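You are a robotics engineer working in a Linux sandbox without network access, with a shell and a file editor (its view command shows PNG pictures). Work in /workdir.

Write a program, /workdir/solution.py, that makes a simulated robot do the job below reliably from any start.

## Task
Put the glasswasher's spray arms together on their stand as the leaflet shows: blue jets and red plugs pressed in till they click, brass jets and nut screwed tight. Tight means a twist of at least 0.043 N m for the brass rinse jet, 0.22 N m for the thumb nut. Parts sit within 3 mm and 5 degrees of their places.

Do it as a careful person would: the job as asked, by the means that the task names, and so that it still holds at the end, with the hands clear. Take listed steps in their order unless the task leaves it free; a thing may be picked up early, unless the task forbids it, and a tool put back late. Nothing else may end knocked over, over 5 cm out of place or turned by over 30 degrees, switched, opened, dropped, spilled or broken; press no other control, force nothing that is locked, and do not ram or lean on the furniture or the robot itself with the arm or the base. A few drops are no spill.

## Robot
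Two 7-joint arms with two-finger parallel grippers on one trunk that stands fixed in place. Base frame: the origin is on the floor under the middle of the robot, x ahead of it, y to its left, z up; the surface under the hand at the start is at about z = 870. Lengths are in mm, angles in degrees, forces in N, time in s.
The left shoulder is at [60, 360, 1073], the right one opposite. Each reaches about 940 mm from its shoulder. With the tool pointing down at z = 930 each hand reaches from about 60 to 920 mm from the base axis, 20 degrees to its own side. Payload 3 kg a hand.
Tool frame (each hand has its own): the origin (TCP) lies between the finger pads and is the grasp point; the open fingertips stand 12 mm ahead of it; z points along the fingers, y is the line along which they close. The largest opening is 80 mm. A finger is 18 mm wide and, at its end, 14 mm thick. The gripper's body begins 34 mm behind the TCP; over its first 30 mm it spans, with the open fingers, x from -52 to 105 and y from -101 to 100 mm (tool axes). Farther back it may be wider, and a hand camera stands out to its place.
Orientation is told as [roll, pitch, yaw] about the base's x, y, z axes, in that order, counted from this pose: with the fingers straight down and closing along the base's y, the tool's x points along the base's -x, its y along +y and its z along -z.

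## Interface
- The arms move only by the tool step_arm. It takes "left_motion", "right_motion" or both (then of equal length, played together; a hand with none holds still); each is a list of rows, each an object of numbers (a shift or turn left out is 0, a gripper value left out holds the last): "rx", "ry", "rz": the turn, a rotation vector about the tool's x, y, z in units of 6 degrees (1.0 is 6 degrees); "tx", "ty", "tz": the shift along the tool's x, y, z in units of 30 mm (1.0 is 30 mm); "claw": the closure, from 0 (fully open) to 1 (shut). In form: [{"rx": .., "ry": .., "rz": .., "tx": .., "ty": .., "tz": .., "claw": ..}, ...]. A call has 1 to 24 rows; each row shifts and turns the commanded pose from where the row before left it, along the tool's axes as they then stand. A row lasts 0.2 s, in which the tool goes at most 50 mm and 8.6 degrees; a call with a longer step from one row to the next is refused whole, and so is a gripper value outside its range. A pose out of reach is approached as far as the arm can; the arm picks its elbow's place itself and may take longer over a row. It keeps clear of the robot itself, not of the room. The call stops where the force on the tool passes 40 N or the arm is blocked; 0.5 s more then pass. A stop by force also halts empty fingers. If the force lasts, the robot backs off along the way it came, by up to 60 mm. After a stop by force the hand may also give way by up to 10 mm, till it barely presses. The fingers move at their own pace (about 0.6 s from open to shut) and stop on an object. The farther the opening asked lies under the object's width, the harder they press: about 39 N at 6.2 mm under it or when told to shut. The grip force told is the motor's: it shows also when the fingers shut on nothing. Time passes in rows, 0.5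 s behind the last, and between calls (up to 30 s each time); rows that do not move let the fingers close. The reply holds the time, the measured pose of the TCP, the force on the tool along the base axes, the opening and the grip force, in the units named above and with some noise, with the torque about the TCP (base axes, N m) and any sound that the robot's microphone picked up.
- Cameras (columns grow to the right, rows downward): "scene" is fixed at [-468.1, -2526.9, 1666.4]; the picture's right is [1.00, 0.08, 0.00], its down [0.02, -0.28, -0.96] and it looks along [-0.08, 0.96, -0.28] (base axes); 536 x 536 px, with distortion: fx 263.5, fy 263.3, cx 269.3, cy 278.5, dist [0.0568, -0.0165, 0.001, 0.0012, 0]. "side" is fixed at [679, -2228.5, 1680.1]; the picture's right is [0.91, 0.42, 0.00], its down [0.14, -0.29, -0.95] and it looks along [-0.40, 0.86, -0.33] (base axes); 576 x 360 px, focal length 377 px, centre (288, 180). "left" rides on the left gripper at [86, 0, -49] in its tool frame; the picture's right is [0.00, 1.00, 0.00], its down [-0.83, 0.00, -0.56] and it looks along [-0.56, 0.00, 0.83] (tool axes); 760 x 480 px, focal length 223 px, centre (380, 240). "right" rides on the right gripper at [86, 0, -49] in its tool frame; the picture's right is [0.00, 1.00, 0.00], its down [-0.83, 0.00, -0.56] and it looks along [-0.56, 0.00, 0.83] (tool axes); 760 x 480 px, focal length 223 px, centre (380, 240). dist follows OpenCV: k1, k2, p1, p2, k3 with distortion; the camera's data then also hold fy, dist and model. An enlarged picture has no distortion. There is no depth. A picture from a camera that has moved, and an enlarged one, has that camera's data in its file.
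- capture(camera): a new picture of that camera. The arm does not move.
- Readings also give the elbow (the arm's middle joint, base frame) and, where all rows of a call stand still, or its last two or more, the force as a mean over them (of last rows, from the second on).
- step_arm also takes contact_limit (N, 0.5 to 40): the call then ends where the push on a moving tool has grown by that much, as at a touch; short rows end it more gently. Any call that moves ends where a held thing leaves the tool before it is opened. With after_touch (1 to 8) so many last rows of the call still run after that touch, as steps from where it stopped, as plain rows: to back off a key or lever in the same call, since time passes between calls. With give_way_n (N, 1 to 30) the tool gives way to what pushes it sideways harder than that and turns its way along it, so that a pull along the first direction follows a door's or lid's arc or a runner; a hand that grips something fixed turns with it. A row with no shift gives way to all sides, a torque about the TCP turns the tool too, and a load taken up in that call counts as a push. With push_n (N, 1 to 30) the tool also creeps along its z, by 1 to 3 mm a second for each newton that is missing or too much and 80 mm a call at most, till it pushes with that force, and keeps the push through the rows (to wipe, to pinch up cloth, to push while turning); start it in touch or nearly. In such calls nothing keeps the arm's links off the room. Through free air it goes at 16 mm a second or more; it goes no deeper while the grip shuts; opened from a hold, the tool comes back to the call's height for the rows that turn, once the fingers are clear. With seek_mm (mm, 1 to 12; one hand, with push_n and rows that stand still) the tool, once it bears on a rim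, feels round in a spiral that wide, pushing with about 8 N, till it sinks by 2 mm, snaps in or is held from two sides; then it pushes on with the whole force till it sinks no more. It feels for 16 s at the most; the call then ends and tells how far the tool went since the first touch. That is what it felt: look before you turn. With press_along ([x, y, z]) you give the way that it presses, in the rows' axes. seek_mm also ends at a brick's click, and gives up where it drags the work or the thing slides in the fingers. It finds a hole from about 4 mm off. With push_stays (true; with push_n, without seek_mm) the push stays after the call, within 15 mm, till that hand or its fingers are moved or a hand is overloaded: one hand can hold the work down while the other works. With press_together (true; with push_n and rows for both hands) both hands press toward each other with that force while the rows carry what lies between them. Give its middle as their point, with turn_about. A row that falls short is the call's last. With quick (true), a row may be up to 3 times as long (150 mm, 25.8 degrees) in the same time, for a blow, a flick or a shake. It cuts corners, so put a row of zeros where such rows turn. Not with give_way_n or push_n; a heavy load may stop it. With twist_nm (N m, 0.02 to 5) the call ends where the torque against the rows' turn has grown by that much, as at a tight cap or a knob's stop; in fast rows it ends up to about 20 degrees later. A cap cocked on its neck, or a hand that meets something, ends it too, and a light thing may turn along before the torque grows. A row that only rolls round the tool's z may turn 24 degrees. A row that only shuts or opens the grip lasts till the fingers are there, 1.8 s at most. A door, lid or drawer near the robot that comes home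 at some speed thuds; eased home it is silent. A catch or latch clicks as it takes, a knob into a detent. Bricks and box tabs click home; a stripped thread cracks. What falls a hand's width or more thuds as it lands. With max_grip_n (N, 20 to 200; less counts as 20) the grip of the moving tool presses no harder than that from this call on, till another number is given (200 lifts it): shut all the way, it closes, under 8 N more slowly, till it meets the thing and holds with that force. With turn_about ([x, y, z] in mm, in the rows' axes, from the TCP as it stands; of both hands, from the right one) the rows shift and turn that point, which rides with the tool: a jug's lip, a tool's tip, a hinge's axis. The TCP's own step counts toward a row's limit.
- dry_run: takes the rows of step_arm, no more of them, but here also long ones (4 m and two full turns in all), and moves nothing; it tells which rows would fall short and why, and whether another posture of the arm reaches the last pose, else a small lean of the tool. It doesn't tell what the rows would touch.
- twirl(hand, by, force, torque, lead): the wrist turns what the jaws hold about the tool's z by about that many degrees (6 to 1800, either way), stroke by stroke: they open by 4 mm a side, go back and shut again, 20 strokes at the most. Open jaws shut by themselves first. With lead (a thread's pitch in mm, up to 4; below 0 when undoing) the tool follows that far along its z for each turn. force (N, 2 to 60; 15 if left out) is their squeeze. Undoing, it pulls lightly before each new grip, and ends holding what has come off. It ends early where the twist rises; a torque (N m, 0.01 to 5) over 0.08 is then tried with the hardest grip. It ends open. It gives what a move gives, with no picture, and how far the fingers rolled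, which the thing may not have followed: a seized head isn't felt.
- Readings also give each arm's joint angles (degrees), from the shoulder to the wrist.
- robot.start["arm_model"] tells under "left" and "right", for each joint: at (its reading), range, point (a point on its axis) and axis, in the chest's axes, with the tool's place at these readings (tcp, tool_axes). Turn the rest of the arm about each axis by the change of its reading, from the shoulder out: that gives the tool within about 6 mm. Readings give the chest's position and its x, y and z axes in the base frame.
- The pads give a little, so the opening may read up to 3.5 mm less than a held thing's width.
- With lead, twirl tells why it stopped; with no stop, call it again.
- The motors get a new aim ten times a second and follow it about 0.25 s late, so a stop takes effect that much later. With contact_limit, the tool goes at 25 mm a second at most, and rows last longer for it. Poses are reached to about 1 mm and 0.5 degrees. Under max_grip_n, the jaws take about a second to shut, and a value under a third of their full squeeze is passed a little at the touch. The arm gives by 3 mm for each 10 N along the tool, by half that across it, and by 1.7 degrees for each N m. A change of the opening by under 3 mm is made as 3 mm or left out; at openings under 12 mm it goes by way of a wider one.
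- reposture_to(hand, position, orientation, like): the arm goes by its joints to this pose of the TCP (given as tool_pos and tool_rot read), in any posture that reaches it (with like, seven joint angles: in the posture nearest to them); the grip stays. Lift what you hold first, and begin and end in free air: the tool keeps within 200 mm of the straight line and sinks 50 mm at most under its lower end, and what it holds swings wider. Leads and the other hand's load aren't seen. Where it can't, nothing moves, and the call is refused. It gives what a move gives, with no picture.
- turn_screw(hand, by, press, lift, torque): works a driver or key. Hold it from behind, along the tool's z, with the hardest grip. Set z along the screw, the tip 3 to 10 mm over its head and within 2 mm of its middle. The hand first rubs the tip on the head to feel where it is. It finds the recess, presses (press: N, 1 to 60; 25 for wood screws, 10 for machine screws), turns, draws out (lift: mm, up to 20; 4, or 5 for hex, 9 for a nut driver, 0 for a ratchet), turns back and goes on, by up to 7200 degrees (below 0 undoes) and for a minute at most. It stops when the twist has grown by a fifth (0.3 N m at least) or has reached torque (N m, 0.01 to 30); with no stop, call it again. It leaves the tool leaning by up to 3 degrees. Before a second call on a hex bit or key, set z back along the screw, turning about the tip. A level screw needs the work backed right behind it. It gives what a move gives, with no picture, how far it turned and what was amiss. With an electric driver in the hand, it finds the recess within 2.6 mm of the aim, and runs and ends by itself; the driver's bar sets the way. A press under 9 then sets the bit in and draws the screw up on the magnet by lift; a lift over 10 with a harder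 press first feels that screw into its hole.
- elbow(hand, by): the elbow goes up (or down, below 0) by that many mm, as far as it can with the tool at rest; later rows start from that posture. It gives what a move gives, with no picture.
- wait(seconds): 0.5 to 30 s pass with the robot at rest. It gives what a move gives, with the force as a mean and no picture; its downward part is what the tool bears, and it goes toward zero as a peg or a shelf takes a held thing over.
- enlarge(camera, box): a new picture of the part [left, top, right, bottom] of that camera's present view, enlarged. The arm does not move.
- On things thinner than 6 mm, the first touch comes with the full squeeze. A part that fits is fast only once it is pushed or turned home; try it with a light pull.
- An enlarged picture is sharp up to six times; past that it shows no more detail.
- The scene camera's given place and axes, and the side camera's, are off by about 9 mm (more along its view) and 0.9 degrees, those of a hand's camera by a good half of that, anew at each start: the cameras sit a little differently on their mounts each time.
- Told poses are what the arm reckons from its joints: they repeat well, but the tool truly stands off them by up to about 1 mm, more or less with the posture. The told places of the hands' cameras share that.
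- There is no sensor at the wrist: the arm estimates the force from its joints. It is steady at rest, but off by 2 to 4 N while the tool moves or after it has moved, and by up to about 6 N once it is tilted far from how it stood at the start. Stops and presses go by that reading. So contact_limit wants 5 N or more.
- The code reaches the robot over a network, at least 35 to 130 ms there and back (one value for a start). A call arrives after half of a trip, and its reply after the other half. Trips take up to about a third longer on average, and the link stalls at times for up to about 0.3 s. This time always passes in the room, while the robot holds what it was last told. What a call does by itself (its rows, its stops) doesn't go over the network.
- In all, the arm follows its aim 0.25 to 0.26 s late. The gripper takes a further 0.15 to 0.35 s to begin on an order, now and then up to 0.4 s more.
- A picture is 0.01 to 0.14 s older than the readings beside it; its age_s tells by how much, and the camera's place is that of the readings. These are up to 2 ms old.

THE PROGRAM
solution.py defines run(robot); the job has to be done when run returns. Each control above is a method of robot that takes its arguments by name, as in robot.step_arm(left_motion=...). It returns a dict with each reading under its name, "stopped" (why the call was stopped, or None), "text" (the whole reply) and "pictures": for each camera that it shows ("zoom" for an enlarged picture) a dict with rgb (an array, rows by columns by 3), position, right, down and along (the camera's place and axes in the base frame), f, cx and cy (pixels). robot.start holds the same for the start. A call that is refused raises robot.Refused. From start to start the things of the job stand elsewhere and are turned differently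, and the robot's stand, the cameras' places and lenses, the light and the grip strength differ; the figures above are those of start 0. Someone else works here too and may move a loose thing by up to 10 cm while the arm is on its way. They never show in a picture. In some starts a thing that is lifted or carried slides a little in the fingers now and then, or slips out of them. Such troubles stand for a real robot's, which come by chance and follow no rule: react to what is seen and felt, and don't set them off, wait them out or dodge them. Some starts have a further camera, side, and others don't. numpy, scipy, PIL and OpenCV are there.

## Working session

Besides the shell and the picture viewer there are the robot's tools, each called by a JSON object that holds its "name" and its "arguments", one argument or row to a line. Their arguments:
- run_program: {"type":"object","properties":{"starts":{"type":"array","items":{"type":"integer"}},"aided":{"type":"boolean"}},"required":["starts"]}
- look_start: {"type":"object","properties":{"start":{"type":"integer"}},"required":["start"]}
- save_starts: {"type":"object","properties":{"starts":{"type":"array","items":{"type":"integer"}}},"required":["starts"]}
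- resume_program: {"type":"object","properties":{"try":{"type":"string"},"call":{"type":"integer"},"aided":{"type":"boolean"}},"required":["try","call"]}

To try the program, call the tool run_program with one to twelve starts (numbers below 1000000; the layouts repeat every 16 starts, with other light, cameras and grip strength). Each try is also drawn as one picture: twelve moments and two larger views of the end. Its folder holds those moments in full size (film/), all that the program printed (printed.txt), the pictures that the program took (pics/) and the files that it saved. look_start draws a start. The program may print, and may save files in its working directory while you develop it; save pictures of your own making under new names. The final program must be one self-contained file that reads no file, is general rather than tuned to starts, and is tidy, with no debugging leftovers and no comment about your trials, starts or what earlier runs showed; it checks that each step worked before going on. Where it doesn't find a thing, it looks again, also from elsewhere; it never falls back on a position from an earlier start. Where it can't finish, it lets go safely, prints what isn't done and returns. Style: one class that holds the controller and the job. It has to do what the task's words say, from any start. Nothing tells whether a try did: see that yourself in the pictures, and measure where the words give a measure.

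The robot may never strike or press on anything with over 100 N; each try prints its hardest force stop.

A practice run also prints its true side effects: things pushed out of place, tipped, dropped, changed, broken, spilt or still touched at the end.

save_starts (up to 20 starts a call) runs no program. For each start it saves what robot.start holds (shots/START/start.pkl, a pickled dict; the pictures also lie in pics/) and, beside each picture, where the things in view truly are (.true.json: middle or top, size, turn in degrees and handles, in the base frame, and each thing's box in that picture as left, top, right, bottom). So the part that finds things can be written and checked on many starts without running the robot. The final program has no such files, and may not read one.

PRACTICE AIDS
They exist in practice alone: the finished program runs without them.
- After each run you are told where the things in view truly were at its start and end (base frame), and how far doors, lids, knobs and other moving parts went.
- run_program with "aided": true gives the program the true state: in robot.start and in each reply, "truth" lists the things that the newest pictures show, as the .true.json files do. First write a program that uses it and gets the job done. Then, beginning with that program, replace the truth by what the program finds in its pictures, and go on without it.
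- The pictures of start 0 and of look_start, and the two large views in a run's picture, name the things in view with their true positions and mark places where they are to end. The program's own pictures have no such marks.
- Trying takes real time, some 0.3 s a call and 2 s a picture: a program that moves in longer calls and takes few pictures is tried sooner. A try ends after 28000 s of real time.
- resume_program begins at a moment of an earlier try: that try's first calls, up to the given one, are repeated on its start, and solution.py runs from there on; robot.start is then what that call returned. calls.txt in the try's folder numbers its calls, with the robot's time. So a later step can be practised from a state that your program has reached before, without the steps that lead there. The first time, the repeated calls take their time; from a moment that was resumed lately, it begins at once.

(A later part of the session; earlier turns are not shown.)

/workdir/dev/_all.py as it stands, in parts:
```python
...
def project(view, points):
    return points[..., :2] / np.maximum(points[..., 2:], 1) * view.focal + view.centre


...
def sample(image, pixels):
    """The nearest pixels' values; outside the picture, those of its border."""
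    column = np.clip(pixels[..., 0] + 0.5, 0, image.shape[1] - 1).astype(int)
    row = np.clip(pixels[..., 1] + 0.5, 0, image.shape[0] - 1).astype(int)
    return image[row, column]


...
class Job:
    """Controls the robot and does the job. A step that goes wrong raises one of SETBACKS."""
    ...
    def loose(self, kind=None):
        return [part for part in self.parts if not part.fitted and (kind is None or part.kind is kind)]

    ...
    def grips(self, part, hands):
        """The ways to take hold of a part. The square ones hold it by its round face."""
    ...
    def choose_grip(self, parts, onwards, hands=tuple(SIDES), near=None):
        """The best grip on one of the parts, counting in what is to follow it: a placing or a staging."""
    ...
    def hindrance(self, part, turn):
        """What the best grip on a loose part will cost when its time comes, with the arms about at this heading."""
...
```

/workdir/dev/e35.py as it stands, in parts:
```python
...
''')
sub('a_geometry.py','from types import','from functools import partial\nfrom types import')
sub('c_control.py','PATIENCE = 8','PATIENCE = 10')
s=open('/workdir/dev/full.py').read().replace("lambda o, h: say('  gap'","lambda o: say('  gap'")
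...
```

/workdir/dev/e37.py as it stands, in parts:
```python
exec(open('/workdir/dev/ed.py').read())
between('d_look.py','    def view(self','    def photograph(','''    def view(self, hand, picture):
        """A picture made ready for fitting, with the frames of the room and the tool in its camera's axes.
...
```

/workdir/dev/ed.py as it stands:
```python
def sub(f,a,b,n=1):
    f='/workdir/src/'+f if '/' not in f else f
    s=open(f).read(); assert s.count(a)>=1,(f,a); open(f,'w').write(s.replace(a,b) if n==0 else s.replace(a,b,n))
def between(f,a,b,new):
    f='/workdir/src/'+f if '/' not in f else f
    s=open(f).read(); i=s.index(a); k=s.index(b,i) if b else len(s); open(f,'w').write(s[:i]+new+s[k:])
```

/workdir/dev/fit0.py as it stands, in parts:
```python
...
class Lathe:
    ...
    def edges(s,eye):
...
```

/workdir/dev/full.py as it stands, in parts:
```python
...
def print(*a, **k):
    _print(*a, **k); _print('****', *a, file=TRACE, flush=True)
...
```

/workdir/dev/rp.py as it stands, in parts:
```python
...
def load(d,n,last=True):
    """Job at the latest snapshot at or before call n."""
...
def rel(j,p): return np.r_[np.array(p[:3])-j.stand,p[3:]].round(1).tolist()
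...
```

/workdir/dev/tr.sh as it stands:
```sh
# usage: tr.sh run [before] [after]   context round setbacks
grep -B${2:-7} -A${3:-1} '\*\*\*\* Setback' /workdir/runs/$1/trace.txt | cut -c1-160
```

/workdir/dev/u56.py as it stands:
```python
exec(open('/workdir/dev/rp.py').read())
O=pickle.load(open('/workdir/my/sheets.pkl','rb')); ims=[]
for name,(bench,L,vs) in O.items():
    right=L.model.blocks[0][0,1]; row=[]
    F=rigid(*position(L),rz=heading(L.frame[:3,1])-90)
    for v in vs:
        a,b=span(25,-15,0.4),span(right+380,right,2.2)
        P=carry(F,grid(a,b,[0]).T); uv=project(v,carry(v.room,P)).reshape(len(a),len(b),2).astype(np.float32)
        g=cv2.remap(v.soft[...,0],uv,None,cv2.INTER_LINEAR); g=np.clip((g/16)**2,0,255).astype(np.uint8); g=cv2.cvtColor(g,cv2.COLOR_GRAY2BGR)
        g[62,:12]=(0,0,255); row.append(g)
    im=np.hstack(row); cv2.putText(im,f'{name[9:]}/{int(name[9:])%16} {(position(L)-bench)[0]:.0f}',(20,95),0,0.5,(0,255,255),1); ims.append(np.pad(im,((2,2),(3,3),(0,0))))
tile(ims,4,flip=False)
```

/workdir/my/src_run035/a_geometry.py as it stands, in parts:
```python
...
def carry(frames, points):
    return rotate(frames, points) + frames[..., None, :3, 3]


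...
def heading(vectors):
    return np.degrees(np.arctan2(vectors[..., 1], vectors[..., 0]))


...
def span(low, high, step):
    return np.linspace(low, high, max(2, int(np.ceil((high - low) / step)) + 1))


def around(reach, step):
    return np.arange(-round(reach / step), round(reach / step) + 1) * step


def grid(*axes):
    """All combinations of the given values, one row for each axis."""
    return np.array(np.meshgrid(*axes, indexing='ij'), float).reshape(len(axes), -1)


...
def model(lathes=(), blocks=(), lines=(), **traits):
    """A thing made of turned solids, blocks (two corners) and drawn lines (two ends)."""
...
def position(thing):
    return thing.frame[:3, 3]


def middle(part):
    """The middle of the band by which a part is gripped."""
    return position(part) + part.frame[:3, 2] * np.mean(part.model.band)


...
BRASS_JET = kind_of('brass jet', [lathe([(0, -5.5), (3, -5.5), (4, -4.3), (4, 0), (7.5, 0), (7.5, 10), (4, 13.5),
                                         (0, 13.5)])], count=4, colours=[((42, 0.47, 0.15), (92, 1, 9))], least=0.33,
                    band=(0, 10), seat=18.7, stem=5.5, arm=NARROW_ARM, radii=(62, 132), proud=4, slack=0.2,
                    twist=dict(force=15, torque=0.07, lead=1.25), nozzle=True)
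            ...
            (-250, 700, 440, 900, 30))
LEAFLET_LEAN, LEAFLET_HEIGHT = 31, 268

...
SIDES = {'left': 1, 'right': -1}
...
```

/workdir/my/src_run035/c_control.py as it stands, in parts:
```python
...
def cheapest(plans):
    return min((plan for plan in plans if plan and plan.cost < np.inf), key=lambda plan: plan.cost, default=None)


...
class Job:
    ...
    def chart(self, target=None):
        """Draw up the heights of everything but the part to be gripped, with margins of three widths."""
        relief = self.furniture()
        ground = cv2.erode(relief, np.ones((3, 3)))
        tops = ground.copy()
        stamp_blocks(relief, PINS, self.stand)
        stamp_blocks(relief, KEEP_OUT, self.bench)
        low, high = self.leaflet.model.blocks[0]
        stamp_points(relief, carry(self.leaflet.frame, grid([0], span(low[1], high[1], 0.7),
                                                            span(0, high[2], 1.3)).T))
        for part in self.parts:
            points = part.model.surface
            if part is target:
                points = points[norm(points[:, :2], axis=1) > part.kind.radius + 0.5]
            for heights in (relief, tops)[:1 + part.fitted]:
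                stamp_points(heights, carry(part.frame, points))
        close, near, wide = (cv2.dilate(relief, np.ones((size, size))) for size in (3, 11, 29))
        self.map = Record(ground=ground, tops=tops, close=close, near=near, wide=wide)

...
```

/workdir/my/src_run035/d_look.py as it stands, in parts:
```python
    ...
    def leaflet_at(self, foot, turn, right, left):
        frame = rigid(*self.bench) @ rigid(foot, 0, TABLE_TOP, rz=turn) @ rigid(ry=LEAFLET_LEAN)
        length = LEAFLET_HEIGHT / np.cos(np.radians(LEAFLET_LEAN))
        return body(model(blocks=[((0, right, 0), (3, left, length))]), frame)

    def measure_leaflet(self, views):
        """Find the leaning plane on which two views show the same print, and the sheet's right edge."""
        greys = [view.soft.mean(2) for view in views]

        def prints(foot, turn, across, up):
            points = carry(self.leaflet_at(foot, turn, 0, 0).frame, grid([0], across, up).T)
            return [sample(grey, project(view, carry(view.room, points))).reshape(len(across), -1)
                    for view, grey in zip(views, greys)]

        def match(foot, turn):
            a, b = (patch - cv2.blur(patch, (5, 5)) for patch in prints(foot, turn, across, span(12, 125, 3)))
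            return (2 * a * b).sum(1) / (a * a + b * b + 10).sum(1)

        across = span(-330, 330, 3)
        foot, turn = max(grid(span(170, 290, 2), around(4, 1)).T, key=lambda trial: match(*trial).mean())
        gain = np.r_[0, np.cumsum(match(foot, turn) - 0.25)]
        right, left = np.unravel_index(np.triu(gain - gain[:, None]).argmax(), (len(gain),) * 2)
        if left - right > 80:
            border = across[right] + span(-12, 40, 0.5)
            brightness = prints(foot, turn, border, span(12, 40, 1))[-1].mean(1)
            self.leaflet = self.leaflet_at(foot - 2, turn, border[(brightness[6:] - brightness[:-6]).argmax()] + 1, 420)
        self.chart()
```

View /workdir/my/v.png

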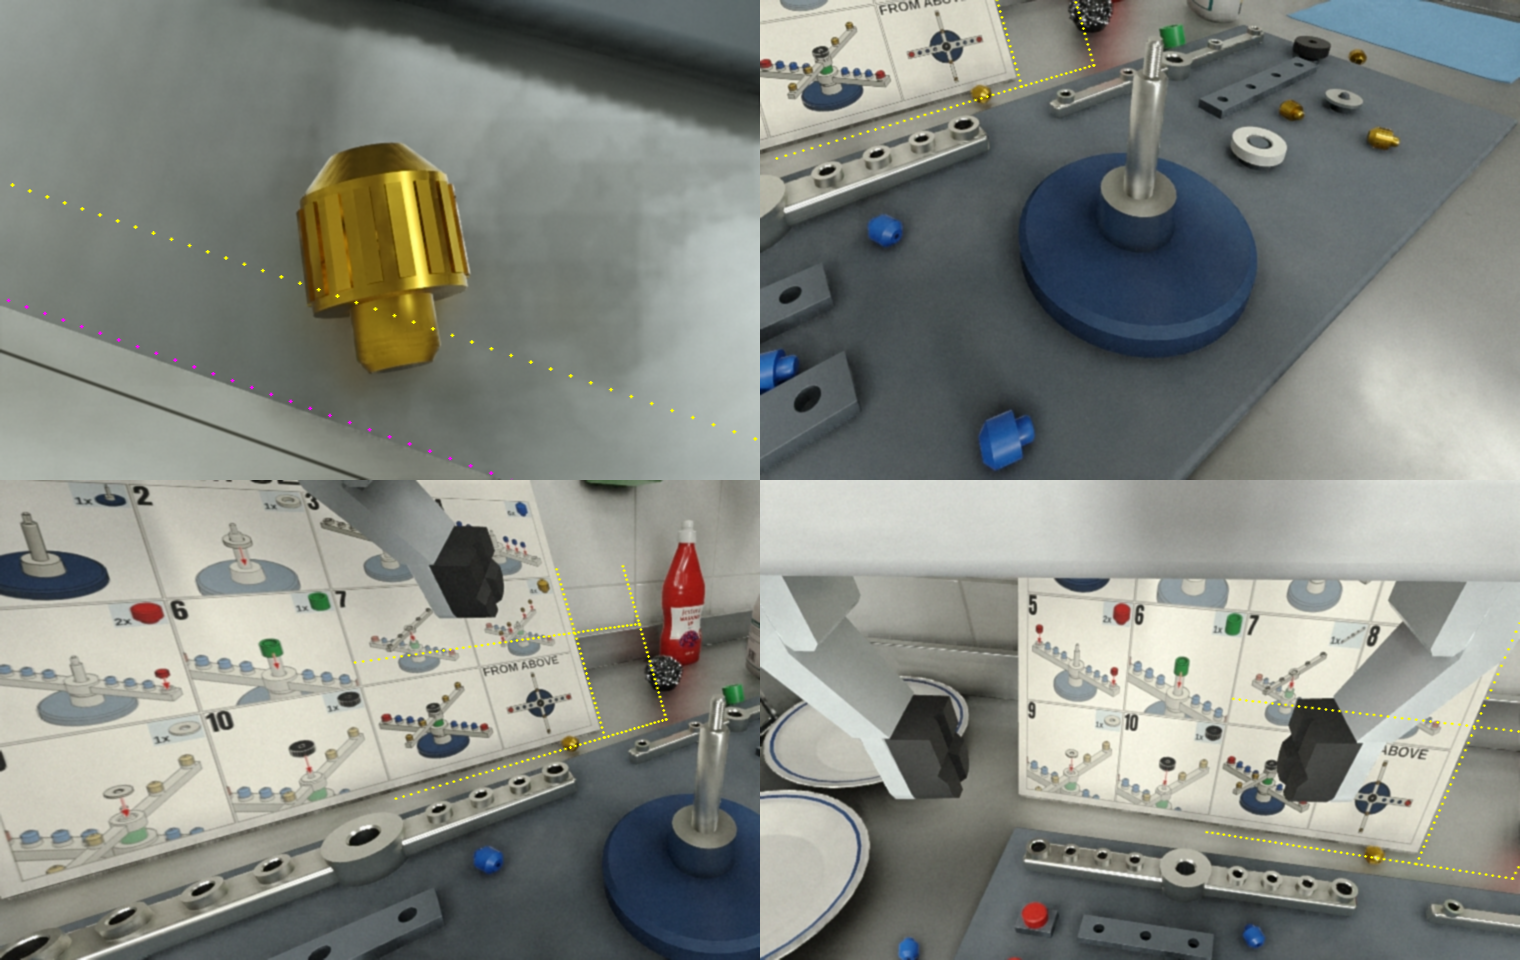

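```bash
cd /workdir; export OMP_NUM_THREADS=1; sed -i 's/a,b=span(25,-15,0.4),span(right+380,right,2.2)/a,b=span(-15,25,0.4)[::-1],span(right,right+380,2.2)[::-1]/' dev/u56.py; python dev/u56.py
```

```text
(no output)
```

View /workdir/my/v.png

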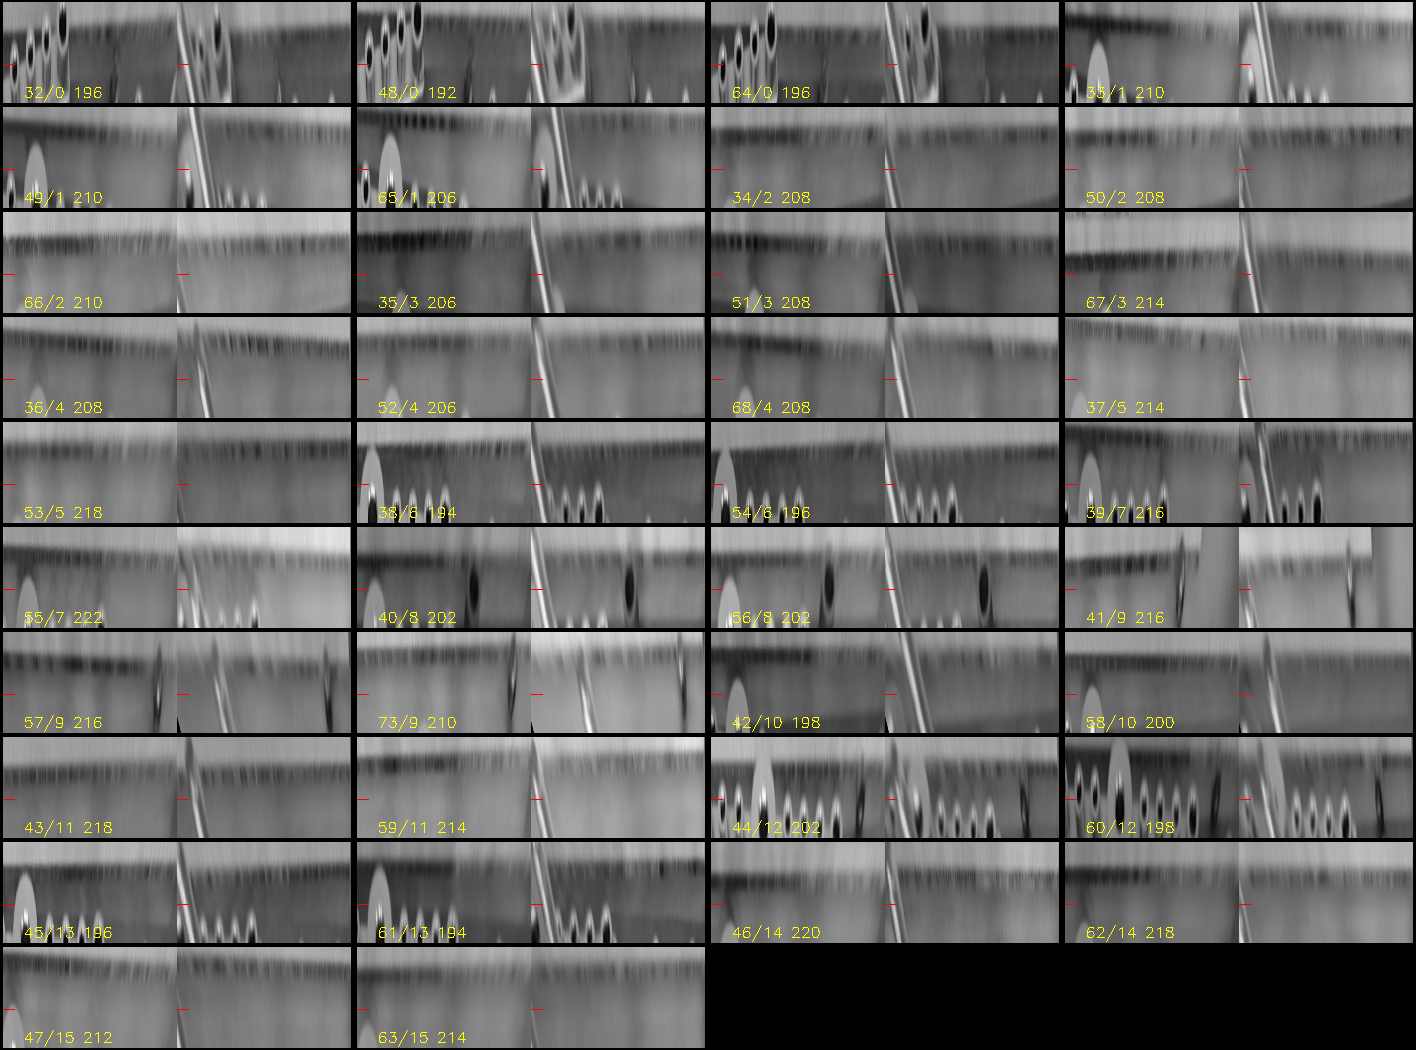

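```bash
cd /workdir; export OMP_NUM_THREADS=1; cat > /tmp/e.py <<'EOF'
exec(open('/workdir/dev/ed.py').read())
sub('d_look.py','''"""Find the leaning plane on which two views show the same print, and the sheet's right edge."""''','''"""Find the leaning plane on which two views show the same print, and the sheet's lower and right edges."""''')
sub('d_look.py','''        across = span(-330, 330, 3)
''','''        def brightening(foot, turn):
            return np.diff(prints(foot, turn, across[right:left], LEAFLET_GAP + np.array([-1, 1]))).mean()

        across = span(-330, 330, 3)
''')
sub('d_look.py','''            border = across[right] + span(-12, 40, 0.5)
''','''            foot, turn = max(grid(foot + around(9, 0.5), turn + around(1.5, 0.25)).T, key=lambda trial: brightening(*trial))
            border = across[right] + span(-12, 40, 0.5)
''')
sub('a_geometry.py','''LEAFLET_LEAN, LEAFLET_HEIGHT = 31, 268''','''# The leaflet leans back. Its face begins a little way up from where its plane meets the table.
LEAFLET_LEAN, LEAFLET_HEIGHT, LEAFLET_GAP = 31, 268, 5''')
EOF
python /tmp/e.py; cat > dev/u57.py <<'EOF'
exec(open('/workdir/dev/rp.py').read())
O=pickle.load(open('/workdir/my/sheets.pkl','rb')); d=[]
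for name,(bench,L,vs) in O.items():
    j=Job.__new__(Job); j.bench=bench; j.chart=lambda:None; t=time.time(); j.measure_leaflet(vs); M=j.leaflet
    d.append(position(M)[0]-position(L)[0])
    print(name,int(name[9:])%16,'old',(position(L)-bench)[0].round(1),round(heading(L.frame[:3,1])-90,1),'new',(position(M)-bench)[0].round(1),round(heading(M.frame[:3,1])-90,2),M.model.blocks[0][0,1],round(time.time()-t,1))
print(np.mean(d),np.std(d))
EOF
python dev/u57.py
```

```text
029_start32 0 old 196.0 -1.0 new 199.5 -0.5 -159.0 0.5
033_start48 0 old 192.0 0.0 new 200.0 -0.5 -158.5 0.5
035_start64 0 old 196.0 0.0 new 199.5 -0.25 -158.0 0.5
029_start33 1 old 210.0 4.0 new 216.0 3.5 -117.5 0.5
033_start49 1 old 210.0 4.0 new 215.5 3.5 -117.5 0.5
035_start65 1 old 206.0 4.0 new 216.0 3.5 -117.0 0.5
029_start34 2 old 208.0 -3.0 new 213.5 -2.75 -153.0 0.5
033_start50 2 old 208.0 -3.0 new 213.5 -2.75 -153.5 0.5
035_start66 2 old 210.0 -3.0 new 214.0 -2.75 -153.0 0.5
029_start35 3 old 206.0 1.0 new 212.0 1.5 -147.0 0.5
033_start51 3 old 208.0 2.0 new 212.0 1.75 -146.0 0.5
035_start67 3 old 214.0 2.0 new 211.5 2.25 -147.0 0.5
029_start36 4 old 208.0 0.0 new 213.0 -0.75 -115.5 0.5
033_start52 4 old 206.0 -1.0 new 212.5 -1.0 -115.5 0.5
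035_start68 4 old 208.0 0.0 new 212.0 -0.75 -115.5 0.5
029_start37 5 old 214.0 1.0 new 223.5 0.0 -159.5 0.5
033_start53 5 old 218.0 0.0 new 223.5 0.25 -160.5 0.5
029_start38 6 old 194.0 1.0 new 199.5 1.25 -160.5 0.5
033_start54 6 old 196.0 1.0 new 200.0 1.5 -161.5 0.5
029_start39 7 old 216.0 2.0 new 225.0 1.5 -107.0 0.5
033_start55 7 old 222.0 2.0 new 225.5 1.5 -109.5 0.5
031_start40 8 old 202.0 0.0 new 205.0 0.0 -151.0 0.5
033_start56 8 old 202.0 0.0 new 206.0 0.25 -150.5 0.5
031_start41 9 old 216.0 -2.0 new 219.0 -1.25 -127.0 0.5
033_start57 9 old 216.0 -1.0 new 218.0 -1.5 -47.0 0.6
035_start73 9 old 210.0 -2.0 new 218.0 -1.75 -46.5 0.5
031_start42 10 old 198.0 -1.0 new 205.0 -1.0 -80.5 0.5
033_start58 10 old 200.0 -1.0 new 204.5 -1.0 -80.5 0.5
031_start43 11 old 218.0 -2.0 new 220.5 -1.5 -125.0 0.6
033_start59 11 old 214.0 -2.0 new 221.0 -1.5 -124.0 0.6
031_start44 12 old 202.0 -1.0 new 205.5 -1.0 -99.0 0.5
035_start60 12 old 198.0 -1.0 new 205.0 -1.5 -98.5 0.6
031_start45 13 old 196.0 1.0 new 200.5 1.25 -141.5 0.5
035_start61 13 old 194.0 1.0 new 200.0 1.0 -142.5 0.6
031_start46 14 old 220.0 2.0 new 221.5 2.25 -147.0 0.5
035_start62 14 old 218.0 2.0 new 221.0 2.0 -146.5 0.5
031_start47 15 old 212.0 2.0 new 220.5 1.25 -169.0 0.5
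035_start63 15 old 214.0 1.0 new 220.5 1.5 -169.5 0.5
5.078947368421052 2.4184768907132703
```

```bash
cd /workdir; export OMP_NUM_THREADS=1; cat > /tmp/e.py <<'EOF'
exec(open('/workdir/dev/ed.py').read())
sub('a_geometry.py','31, 268, 5','31, 268, 7.8')
sub('d_look.py','((0, right, 0), (3, left, length))','((0, right, LEAFLET_GAP), (3, left, length))')
sub('c_control.py','span(0, high[2], 1.3)','span(low[2], high[2], 1.3)')
between('d_look.py','    def measure_leaflet','',
'''    def measure_leaflet(self, views):
        """Find the leaning plane on which two views show the same print, and the sheet's lower and right edges."""
        greys = [view.soft.mean(2) for view in views]

        def prints(foot, turn, across, up):
            points = carry(self.leaflet_at(foot, turn, 0, 0).frame, grid([0], across, up).T)
            return [sample(grey, project(view, carry(view.room, points))).reshape(len(across), -1)
                    for view, grey in zip(views, greys)]

        def match(trial):
            a, b = (patch - cv2.blur(patch, (5, 5)) for patch in prints(*trial, across, span(12, 125, 3)))
            return (2 * a * b).sum(1) / (a * a + b * b + 10).sum(1)

        def lower_edge(trial):
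            return np.diff(prints(*trial, across[right:left], LEAFLET_GAP + np.array([-1, 1]))).mean()

        across = span(-330, 330, 3)
        plane = max(grid(span(170, 290, 2), around(4, 1)).T, key=lambda trial: match(trial).mean())
        gain = np.r_[0, np.cumsum(match(plane) - 0.25)]
        right, left = np.unravel_index(np.triu(gain - gain[:, None]).argmax(), (len(gain),) * 2)
        if left - right > 80:
            foot, turn = max(plane + grid(around(9, 0.5), around(1.5, 0.25)).T, key=lower_edge)
            border = across[right] + span(-12, 40, 0.5)
            brightness = prints(foot, turn, border, span(12, 40, 1))[-1].mean(1)
            self.leaflet = self.leaflet_at(foot - 1, turn, border[(brightness[6:] - brightness[:-6]).argmax()] + 1, 420)
        self.chart()
''')
EOF
python /tmp/e.py; python dev/u57.py | awk '{print $1,$2,$4,$7,$8,$9}' | paste - - ; cat > dev/u54.py <<'EOF'
exec(open('/workdir/dev/rp.py').read())
O=pickle.load(open('/workdir/my/sheets.pkl','rb'))
for call in (55,554):
    j=load('035_start73',call); p=min(j.loose(BRASS_JET),key=lambda p:-middle(p)[0])
    j.measure_leaflet(O['035_start73'][2]); G=j.grips(p,SIDES); g=cheapest(G)
    print(call,len(G),g and (g.hand,rel(j,g.pose),round(g.cost,1),g.square), j.hindrance(p,90))
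    g=j.choose_grip([p],[j.placing,j.staging] if call>100 else [j.staging]); print(g.hand,rel(j,g.pose),g.cost)
EOF
python dev/u54.py
```

```text
029_start32 0 196.0 195.0 -0.5 -158.5	033_start48 0 192.0 195.5 -0.5 -158.0
035_start64 0 196.0 195.5 -0.25 -157.5	029_start33 1 210.0 211.0 3.25 -117.5
033_start49 1 210.0 211.5 3.5 -117.5	035_start65 1 206.0 211.5 3.5 -117.0
029_start34 2 208.0 209.0 -2.75 -152.5	033_start50 2 208.0 209.0 -2.75 -152.5
035_start66 2 210.0 209.5 -2.75 -153.0	029_start35 3 206.0 208.0 1.5 -146.5
033_start51 3 208.0 207.0 1.75 -146.0	035_start67 3 214.0 207.0 2.25 -147.0
029_start36 4 208.0 208.5 -0.75 -116.0	033_start52 4 206.0 208.5 -0.75 -116.0
035_start68 4 208.0 207.5 -0.75 -115.5	029_start37 5 214.0 219.0 0.0 -159.0
033_start53 5 218.0 218.5 0.0 -160.0	029_start38 6 194.0 195.0 1.25 -160.0
033_start54 6 196.0 195.5 1.25 -161.0	029_start39 7 216.0 221.0 1.5 -107.5
033_start55 7 222.0 221.0 1.5 -109.5	031_start40 8 202.0 201.0 0.25 -151.0
033_start56 8 202.0 201.0 0.25 -150.0	031_start41 9 216.0 214.5 -1.25 -135.0
033_start57 9 216.0 213.5 -1.5 -48.0	035_start73 9 210.0 213.5 -1.75 -47.0
031_start42 10 198.0 200.5 -1.0 -81.0	033_start58 10 200.0 200.5 -1.0 -81.0
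031_start43 11 218.0 216.0 -1.5 -125.0	033_start59 11 214.0 216.5 -1.5 -124.0
031_start44 12 202.0 201.0 -1.0 -99.5	035_start60 12 198.0 200.5 -1.5 -98.5
031_start45 13 196.0 196.5 1.25 -141.5	035_start61 13 194.0 196.0 1.0 -142.5
031_start46 14 220.0 217.0 2.25 -147.0	035_start62 14 218.0 216.5 2.0 -146.5
031_start47 15 212.0 215.5 1.25 -168.5	035_start63 15 214.0 216.0 1.5 -169.0
0.631578947368421 2.4378706480038868    	
55 27 ('right', [197.1, -4.2, 7.8, -15.0, 14.5], np.float64(9.9), np.True_) 9.920090193590543
right [197.1, -4.2, 7.8, -15.0, 14.5] 25.176995582059266
554 21 ('right', [197.1, -4.2, 7.8, -15.0, 14.5], np.float64(9.9), np.True_) 9.920090193590543
right [197.1, -4.2, 7.8, -15.0, 14.5] 24.264254428116416
```

```bash
cd /workdir; for s in 62 64 65 67 68; do echo "=== $s"; sh dev/tr.sh 035_start$s 6 3 | cut -c1-190; done | head -230
```

```text
=== 62
[81 191s]   got [-20.4, 102.8, 40.0, 14.8, 180.4] w15.1 True
[81 191s] DOWN
[82 191s]   held [6.9, -0.0, 9.7] p-75.2 y0.0 -> [6.9, -0.1, 9.7] p-75.0 y0.2 s0.61
[86 200s]   lower 0.2 [0.1, 0.3] [-0.2, 1.3, 2.0] 
[88 203s] in the way []
[88 203s] PICK wide arm [134.9, 180.3, 11.2] t0 h90 s0.63 left [134.9, 180.3, 15.5, 0.0, -69.8] o56 c4
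**** Setback: the wide arm is not where it was.
[99 229s]   inspect [0. 0. 0.] [] s0.68
[108 238s] SURVEY [ 605.3 -125.2  878. ] missing []
[108 238s] in the way []
--
[154 331s] PICK blue jet [64.7, 164.9, 14.1] t0 h111 s1.01 left [64.7, 164.9, 22.0, 0.0, -9.5] o25 c4
[158 339s]   seen blue jet [64.6, 165.0, 14.1] t0 h147 s0.94
[160 344s]   lower 0.4 [-0.2, -0.1] [-0.1, 1.0, 0.5] 
[162 346s]   got [65.0, 164.9, 47.3, 0.0, -4.8] w14.9 True
[162 346s] IN 75.5 [1.2, 75.1, 84.6, 0.2, -49.8] lack0.0
[164 348s]   !! step_arm None stopped in row 6 (left hand): the held thing left the tool; the commanded pose is now the measured one
**** Setback: the left hand did not get through: stopped in row 6 (left hand): the held thing left the tool; the commanded pose is now the measured one.
[169 356s]   inspect [0. 0. 0.] ['89.3/0.5'] s0.57
[177 364s] SURVEY [ 605.3 -125.2  878. ] missing []
[177 364s] PICK blue jet [-85.0, 204.9, 7.6] t90 h-55 s0.40 left [-85.7, 205.9, 15.5, 0.0, -55.4] o25 c13
**** Setback: the blue jet is not where it was.
[187 399s]   inspect [0. 0. 0.] ['89.3/0.5'] s0.58
[212 465s] SURVEY [ 605.3 -125.2  878. ] missing []
[212 465s] PICK blue jet [-162.8, 4.6, -0.4] t91 h45 s0.76 right [-157.3, 10.1, 7.6, 45.0, 44.8] o25 c13
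--
[683 1440s]   lower 1.1 [0.1, -0.6] [0.0, -0.4, 1.8] 
[684 1502s]   twirl 1010.0 7 None 
[685 1524s]   twirl 64.0 3 the twist at the wrist rose to the torque asked for 
[686 1536s]   twirl 2.0 2 the twist at the wrist rose to the torque asked for 
[686 1536s]   screw right True
[690 1539s]   seat [1.4, -61.8, 112.5] t1.8 h91.8 s0.46
**** Setback: the brass jet does not show in its place.
[693 1542s]   inspect [0. 0. 0.] ['89.7/0.5', '88.5/0.1'] s0.66
[697 1546s]   seat [-2.2, -62.2, 110.8] t0.3 h88.5 s0.63
[697 1546s]   gap -0.06 t0.5 s0.81
=== 64
[50 116s]   held [0.2, 0.0, 6.3] p-4.8 y-0.0 -> [0.6, -0.1, 6.1] p-4.9 y-0.0 s0.55
[52 121s]   lower -0.4 [-0.5, 0.2] [0.2, -0.9, 1.3] 
[55 123s]   seat [0.4, -0.1, 40.0] t0.1 h-0.0 s0.62
[55 123s]   gap 0.07 t0.3 s0.81
[55 123s] in the way ['brass jet [224.8, -217.4, -0.5] t90 h-33 s0.89', 'brass jet [156.9, -10.6, 7.6] t90 h-143 s0.78']
[55 123s] PICK brass jet [156.9, -10.6, 7.6] t90 h-143 s0.78 right [155.1, -11.3, 15.7, 40.0, 206.8] o27 c28
**** Setback: the brass jet is not where it was.
[66 156s]   inspect [0. 0. 0.] [] s0.66
[74 164s] SURVEY [705.5  24.9 877.9] missing []
[74 164s] in the way ['brass jet [224.6, -217.6, -0.3] t90 h-34 s0.87', 'brass jet [163.7, 70.2, 7.7] t90 h-72 s0.75']
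[74 164s] PICK brass jet [224.6, -217.6, -0.3] t90 h-34 s0.87 right [223.8, -217.1, 10.8, 35.0, 176.2] o29 c33
[79 220s]   seen brass jet [224.3, -218.4, -0.4] t90 h-34 s0.91
**** Setback: the brass jet lies otherwise than it seemed.
[85 233s]   inspect [0. 0. 0.] [] s0.66
[85 233s] in the way ['brass jet [163.7, 70.2, 7.7] t90 h-72 s0.75', 'brass jet [224.3, -218.4, -0.4] t90 h-34 s0.91']
[85 233s] PICK wide arm [140.9, 231.0, 11.2] t0 h99 s0.61 left [140.9, 231.0, 17.3, -15.0, -61.5] o56 c4
=== 65
[75 190s]   got [60.7, 103.5, 40.4, 0.3, -32.5] w14.9 True
[75 190s] DOWN
[76 190s]   held [-4.0, 0.0, 8.3] p90.3 y-0.0 -> [-4.2, 0.0, 7.8] p90.4 y0.0 s0.76
[80 197s]   lower 0.0 [-0.4, -0.4] [0.4, -1.1, 0.6] 
[82 199s] in the way ['blue jet [12.7, 97.1, 7.6] t89 h-76 s0.93']
[82 199s] PICK blue jet [12.7, 97.1, 7.6] t89 h-76 s0.93 right [12.4, 98.3, 15.5, 0.0, 103.7] o25 c16
**** Setback: the right hand did not get through: out of reach.
[90 229s]   inspect [0. 0. 0.] [] s0.68
[90 229s] in the way ['blue jet [12.7, 97.1, 7.6] t89 h-76 s0.93']
[90 229s] PICK blue jet [12.7, 97.1, 7.6] t89 h-76 s0.93 left [12.4, 98.3, 15.5, 0.0, -76.3] o25 c16
[96 252s]   seen blue jet [12.3, 98.0, 7.6] t89 h-76 s0.86
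[98 260s]   lower -0.1 [0.4, 0.1] [0.1, -0.6, 0.4] 
[100 262s]   got [12.6, 99.7, 41.7, -0.1, -76.7] w14.5 True
[100 262s] DOWN
[101 262s]   held [3.9, -0.0, 9.0] p-88.9 y0.0 -> [3.9, -0.0, 9.2] p-90.0 y0.5 s0.64
[103 267s]   !! step_arm None stopped in row 17 (left hand): the held thing left the tool; the commanded pose is now the measured one
**** Setback: the left hand did not get through: stopped in row 17 (left hand): the held thing left the tool; the commanded pose is now the measured one.
[109 277s]   inspect [0. 0. 0.] [] s0.68
[133 348s] SURVEY [654.8 -74.9 877.9] missing []
[133 348s] in the way []
--
[264 576s]   lower -0.4 [-0.7, 0.3] [-0.5, 0.5, -1.4] 
[266 579s]   got [-165.7, 71.0, 29.5, -0.3, 91.1] w14.5 True
[266 579s] DOWN
[267 579s]   held [2.4, -0.0, 5.0] p-90.1 y0.0 -> [2.3, -0.0, 4.1] p-90.1 y-0.1 s0.65
[271 586s]   lower 0.2 [-0.5, 0.4] [0.7, -0.5, -2.9] 
[273 589s] PICK blue jet [-170.8, 89.8, -0.5] t90 h13 s0.63 right [-163.2, 91.5, 7.6, 45.0, 12.8] o25 c13
**** Setback: the blue jet is not where it was.
[280 602s]   inspect [0. 0. 0.] ['89.6/0.5'] s0.60
[302 672s] SURVEY [654.8 -74.9 877.9] missing []
[302 672s] PICK blue jet [-160.5, -277.1, -0.3] t90 h17 s0.64 right [-161.7, -277.5, 7.5, 0.0, 16.6] o25 c13
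--
[520 1008s]   seat [1.1, -137.1, 70.7] t0.3 h90.5 s0.72
[520 1008s]   gap 1.03 t0.2 s0.82
[524 1016s]   press right True
[528 1018s]   seat [0.4, -136.3, 71.4] t0.2 h90.1 s0.73
[528 1018s]   gap -0.28 t0.5 s0.83
[528 1018s] PICK green sleeve [5.7, -189.8, 11.1] t0 h151 s1.07 right [5.7, -189.8, 18.1, -5.0, 56.3] o37 c2
**** Setback: the green sleeve is not where it was.
[535 1027s]   inspect [0. 0. 0.] ['90.5/0.6'] s0.65
[542 1031s] SURVEY [654.8 -74.9 877.9] missing []
[542 1031s] PICK green sleeve [-58.4, -237.7, 11.6] t2 h65 s0.43 right [-58.4, -237.7, 15.5, 0.0, 25.3] o37 c2
=== 67
[313 610s]   seen blue jet [-86.5, 135.9, 7.7] t90 h53 s0.82
[315 616s]   lower 0.6 [-0.1, 0.3] [-0.7, 2.3, -0.9] 
[317 618s]   got [-87.8, 135.5, 41.9, 0.0, -37.1] w19.8 False
[317 618s] DOWN
[318 618s]   held [-0.4, -3.8, 8.7] p-89.8 y57.3 -> [0.7, -3.9, 7.8] p-99.4 y57.3 s0.62
[320 622s]   !! step_arm None stopped in row 12 (left hand): the held thing left the tool; the commanded pose is now the measured one
**** Setback: the left hand did not get through: stopped in row 12 (left hand): the held thing left the tool; the commanded pose is now the measured one.
[325 630s]   inspect [0. 0. 0.] ['90.0/0.7'] s0.58
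[350 706s] SURVEY [706.3 -74.5 877.5] missing []
[350 706s] PICK blue jet [-131.9, 268.8, -0.4] t90 h2 s0.83 left [-133.1, 268.8, 7.5, 0.0, 1.6] o25 c13
--
[399 784s]   seen red plug [9.9, 298.9, 13.5] t0 h-40 s0.83
[401 789s]   lower 0.9 [0.5, 0.1] [-1.3, 2.3, 4.2] 
[403 792s]   got [10.4, 298.7, 46.2, 0.0, -26.4] w20.6 True
[403 792s] IN 136 [-1.1, 135.0, 86.8, 0.0, -40.0] lack0.0
[406 794s]   seat [-1.2, 135.7, 73.0] t0.1 h90.3 s0.73
[407 794s]   held [0.7, 0.0, 13.7] p0.0 y-0.0 -> [2.1, -0.0, 12.2] p0.2 y-0.1 s0.72
**** Setback: the red plug has shifted between the fingers.
[412 802s]   inspect [0. 0. 0.] ['90.0/0.6'] s0.61
[412 802s] IN 136 [0.9, 133.0, 86.2, 0.2, -70.0] lack0.8
[417 811s]   seat [-1.2, 135.7, 72.9] t0.7 h90.4 s0.69
--
[439 838s]   seen red plug [63.9, 299.2, 13.5] t0 h35 s0.85
[441 843s]   lower -0.2 [0.6, 0.7] [-0.4, 0.3, 1.0] 
[443 846s]   got [64.7, 299.9, 49.7, 34.8, 69.6] w20.6 True
[443 846s] IN -136 [-0.0, -136.4, 90.8, 34.8, -210.4] lack1.8
[447 856s]   seat [-5.0, -136.8, 69.7] t0.6 h87.9 s0.67
[448 856s]   held [-8.8, 0.0, 15.0] p34.8 y-0.0 -> [-7.2, -0.2, 14.2] p35.1 y0.2 s0.78
**** Setback: the red plug has shifted between the fingers.
[451 863s]   !! step_arm thud stopped in row 4 (left hand): the held thing left the tool; the commanded pose is now the measured one
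[451 863s]   unwind left
[456 870s]   inspect [0. 0. 0.] ['90.1/0.6'] s0.61
[456 870s] IN -136 [-1.2, -135.6, 86.0, 35.1, -220.4] lack0.1
[462 883s]   seat [-1.4, -137.6, 69.6] t0.8 h90.1 s0.75
[465 883s]   held [-7.2, -0.2, 14.2] p35.1 y0.2 -> [-7.2, -0.2, 14.2] p35.1 y0.2 s0.06
**** Setback: the red plug does not sit well between the fingers.
[471 896s]   inspect [0. 0. 0.] ['90.1/0.6'] s0.62
[475 900s]   seat [0.2, -137.0, 70.4] t0.4 h90.0 s0.63
**** Setback: the red plug does not show in its place.
[478 903s]   inspect [0. 0. 0.] ['90.1/0.6'] s0.62
[525 1034s] SURVEY [706.3 -74.5 877.5] missing []
[525 1034s] PICK red plug [-249.2, 127.6, 2.6] t90 h-171 s0.45 left [-247.0, 127.9, 7.5, 0.0, 8.5] o31 c14
--
[588 1150s]   lower -0.2 [-0.0, 0.2] [1.3, -0.1, -2.0] 
[591 1153s]   seat [-0.1, -0.1, 70.2] t0.1 h-0.0 s0.43
[591 1153s]   gap -0.81 t0.5 s0.75
[591 1153s] PICK narrow arm [135.5, -179.4, 8.1] t0 h90 s0.65 right [133.9, -182.0, 17.6, -25.0, 59.9] o44 c4
[595 1157s]   seen narrow arm [134.8, -180.2, 8.2] t0 h90 s0.63
[597 1162s]   lower 6.2 [0.6, -0.2] [3.0, -1.4, -2.8] STOP
**** Setback: the fingers met something beside the narrow arm.
[601 1166s]   inspect [0. 0. 0.] ['90.0/0.5'] s0.62
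[601 1166s] PICK narrow arm [134.8, -180.2, 8.2] t0 h90 s0.63 right [133.3, -182.8, 17.8, -10.0, 60.0] o44 c3
[605 1172s]   seen narrow arm [134.7, -180.0, 8.3] t0 h90 s0.69
=== 68
[50 111s]   held [-0.5, -0.0, 6.8] p-0.1 y0.0 -> [-0.6, -0.0, 7.0] p-0.3 y0.1 s0.60
[52 115s]   lower -0.4 [-0.4, -0.6] [0.0, -0.2, 1.5] 
[55 118s]   seat [-0.1, -0.2, 39.9] t0.1 h-0.0 s0.59
[55 118s]   gap -0.02 t1.0 s0.82
[55 118s] in the way ['brass jet [201.5, -163.7, -0.3] t90 h-103 s0.85', 'blue jet [17.1, 93.7, 7.7] t90 h161 s0.68', 'blue jet [87.0, 94.3, 7.5] t90 h48 s0.40'
[55 118s] PICK blue jet [87.0, 94.3, 7.5] t90 h48 s0.40 left [86.1, 93.4, 16.8, -10.0, -42.1] o30 c16
**** Setback: the blue jet is not where it was.
[66 152s]   inspect [0. 0. 0.] [] s0.63
[74 160s] SURVEY [705.2 -25.2 877.5] missing []
[74 160s] in the way ['brass jet [201.5, -163.7, -0.3] t90 h-103 s0.85', 'blue jet [-19.2, 199.6, 7.7] t90 h52 s0.77', 'blue jet [77.4, 41.6, 7.7] t90 h71 s0.75
--
[531 1020s] IN 132 [-5.0, 131.6, 124.7, -40.2, 0.0] lack0.0
[534 1025s]   seat [3.1, 131.6, 110.8] t0.1 h88.5 s0.77
[536 1026s]   held [1.5, -0.0, 14.2] p-40.2 y0.0 -> [0.7, 0.1, 14.6] p-40.2 y-0.6 s0.61
[537 1026s]   glance h88.16 t0.7 s0.54
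[539 1030s]   lower -0.1 [-0.2, 0.7] [-1.1, 0.1, 1.0] 
[540 1030s]   glance h90.02 t1.3 s0.53
**** Setback: the narrow arm spun away under the brass jet.
[544 1034s]   inspect [0. 0. 0.] ['90.8/1.1', '90.3/0.6'] s0.58
[544 1034s] IN 132 [-4.4, 123.5, 125.4, -40.2, 70.0] lack0.0
[547 1038s]   seat [-0.5, 132.1, 110.7] t1.8 h90.1 s0.63
```

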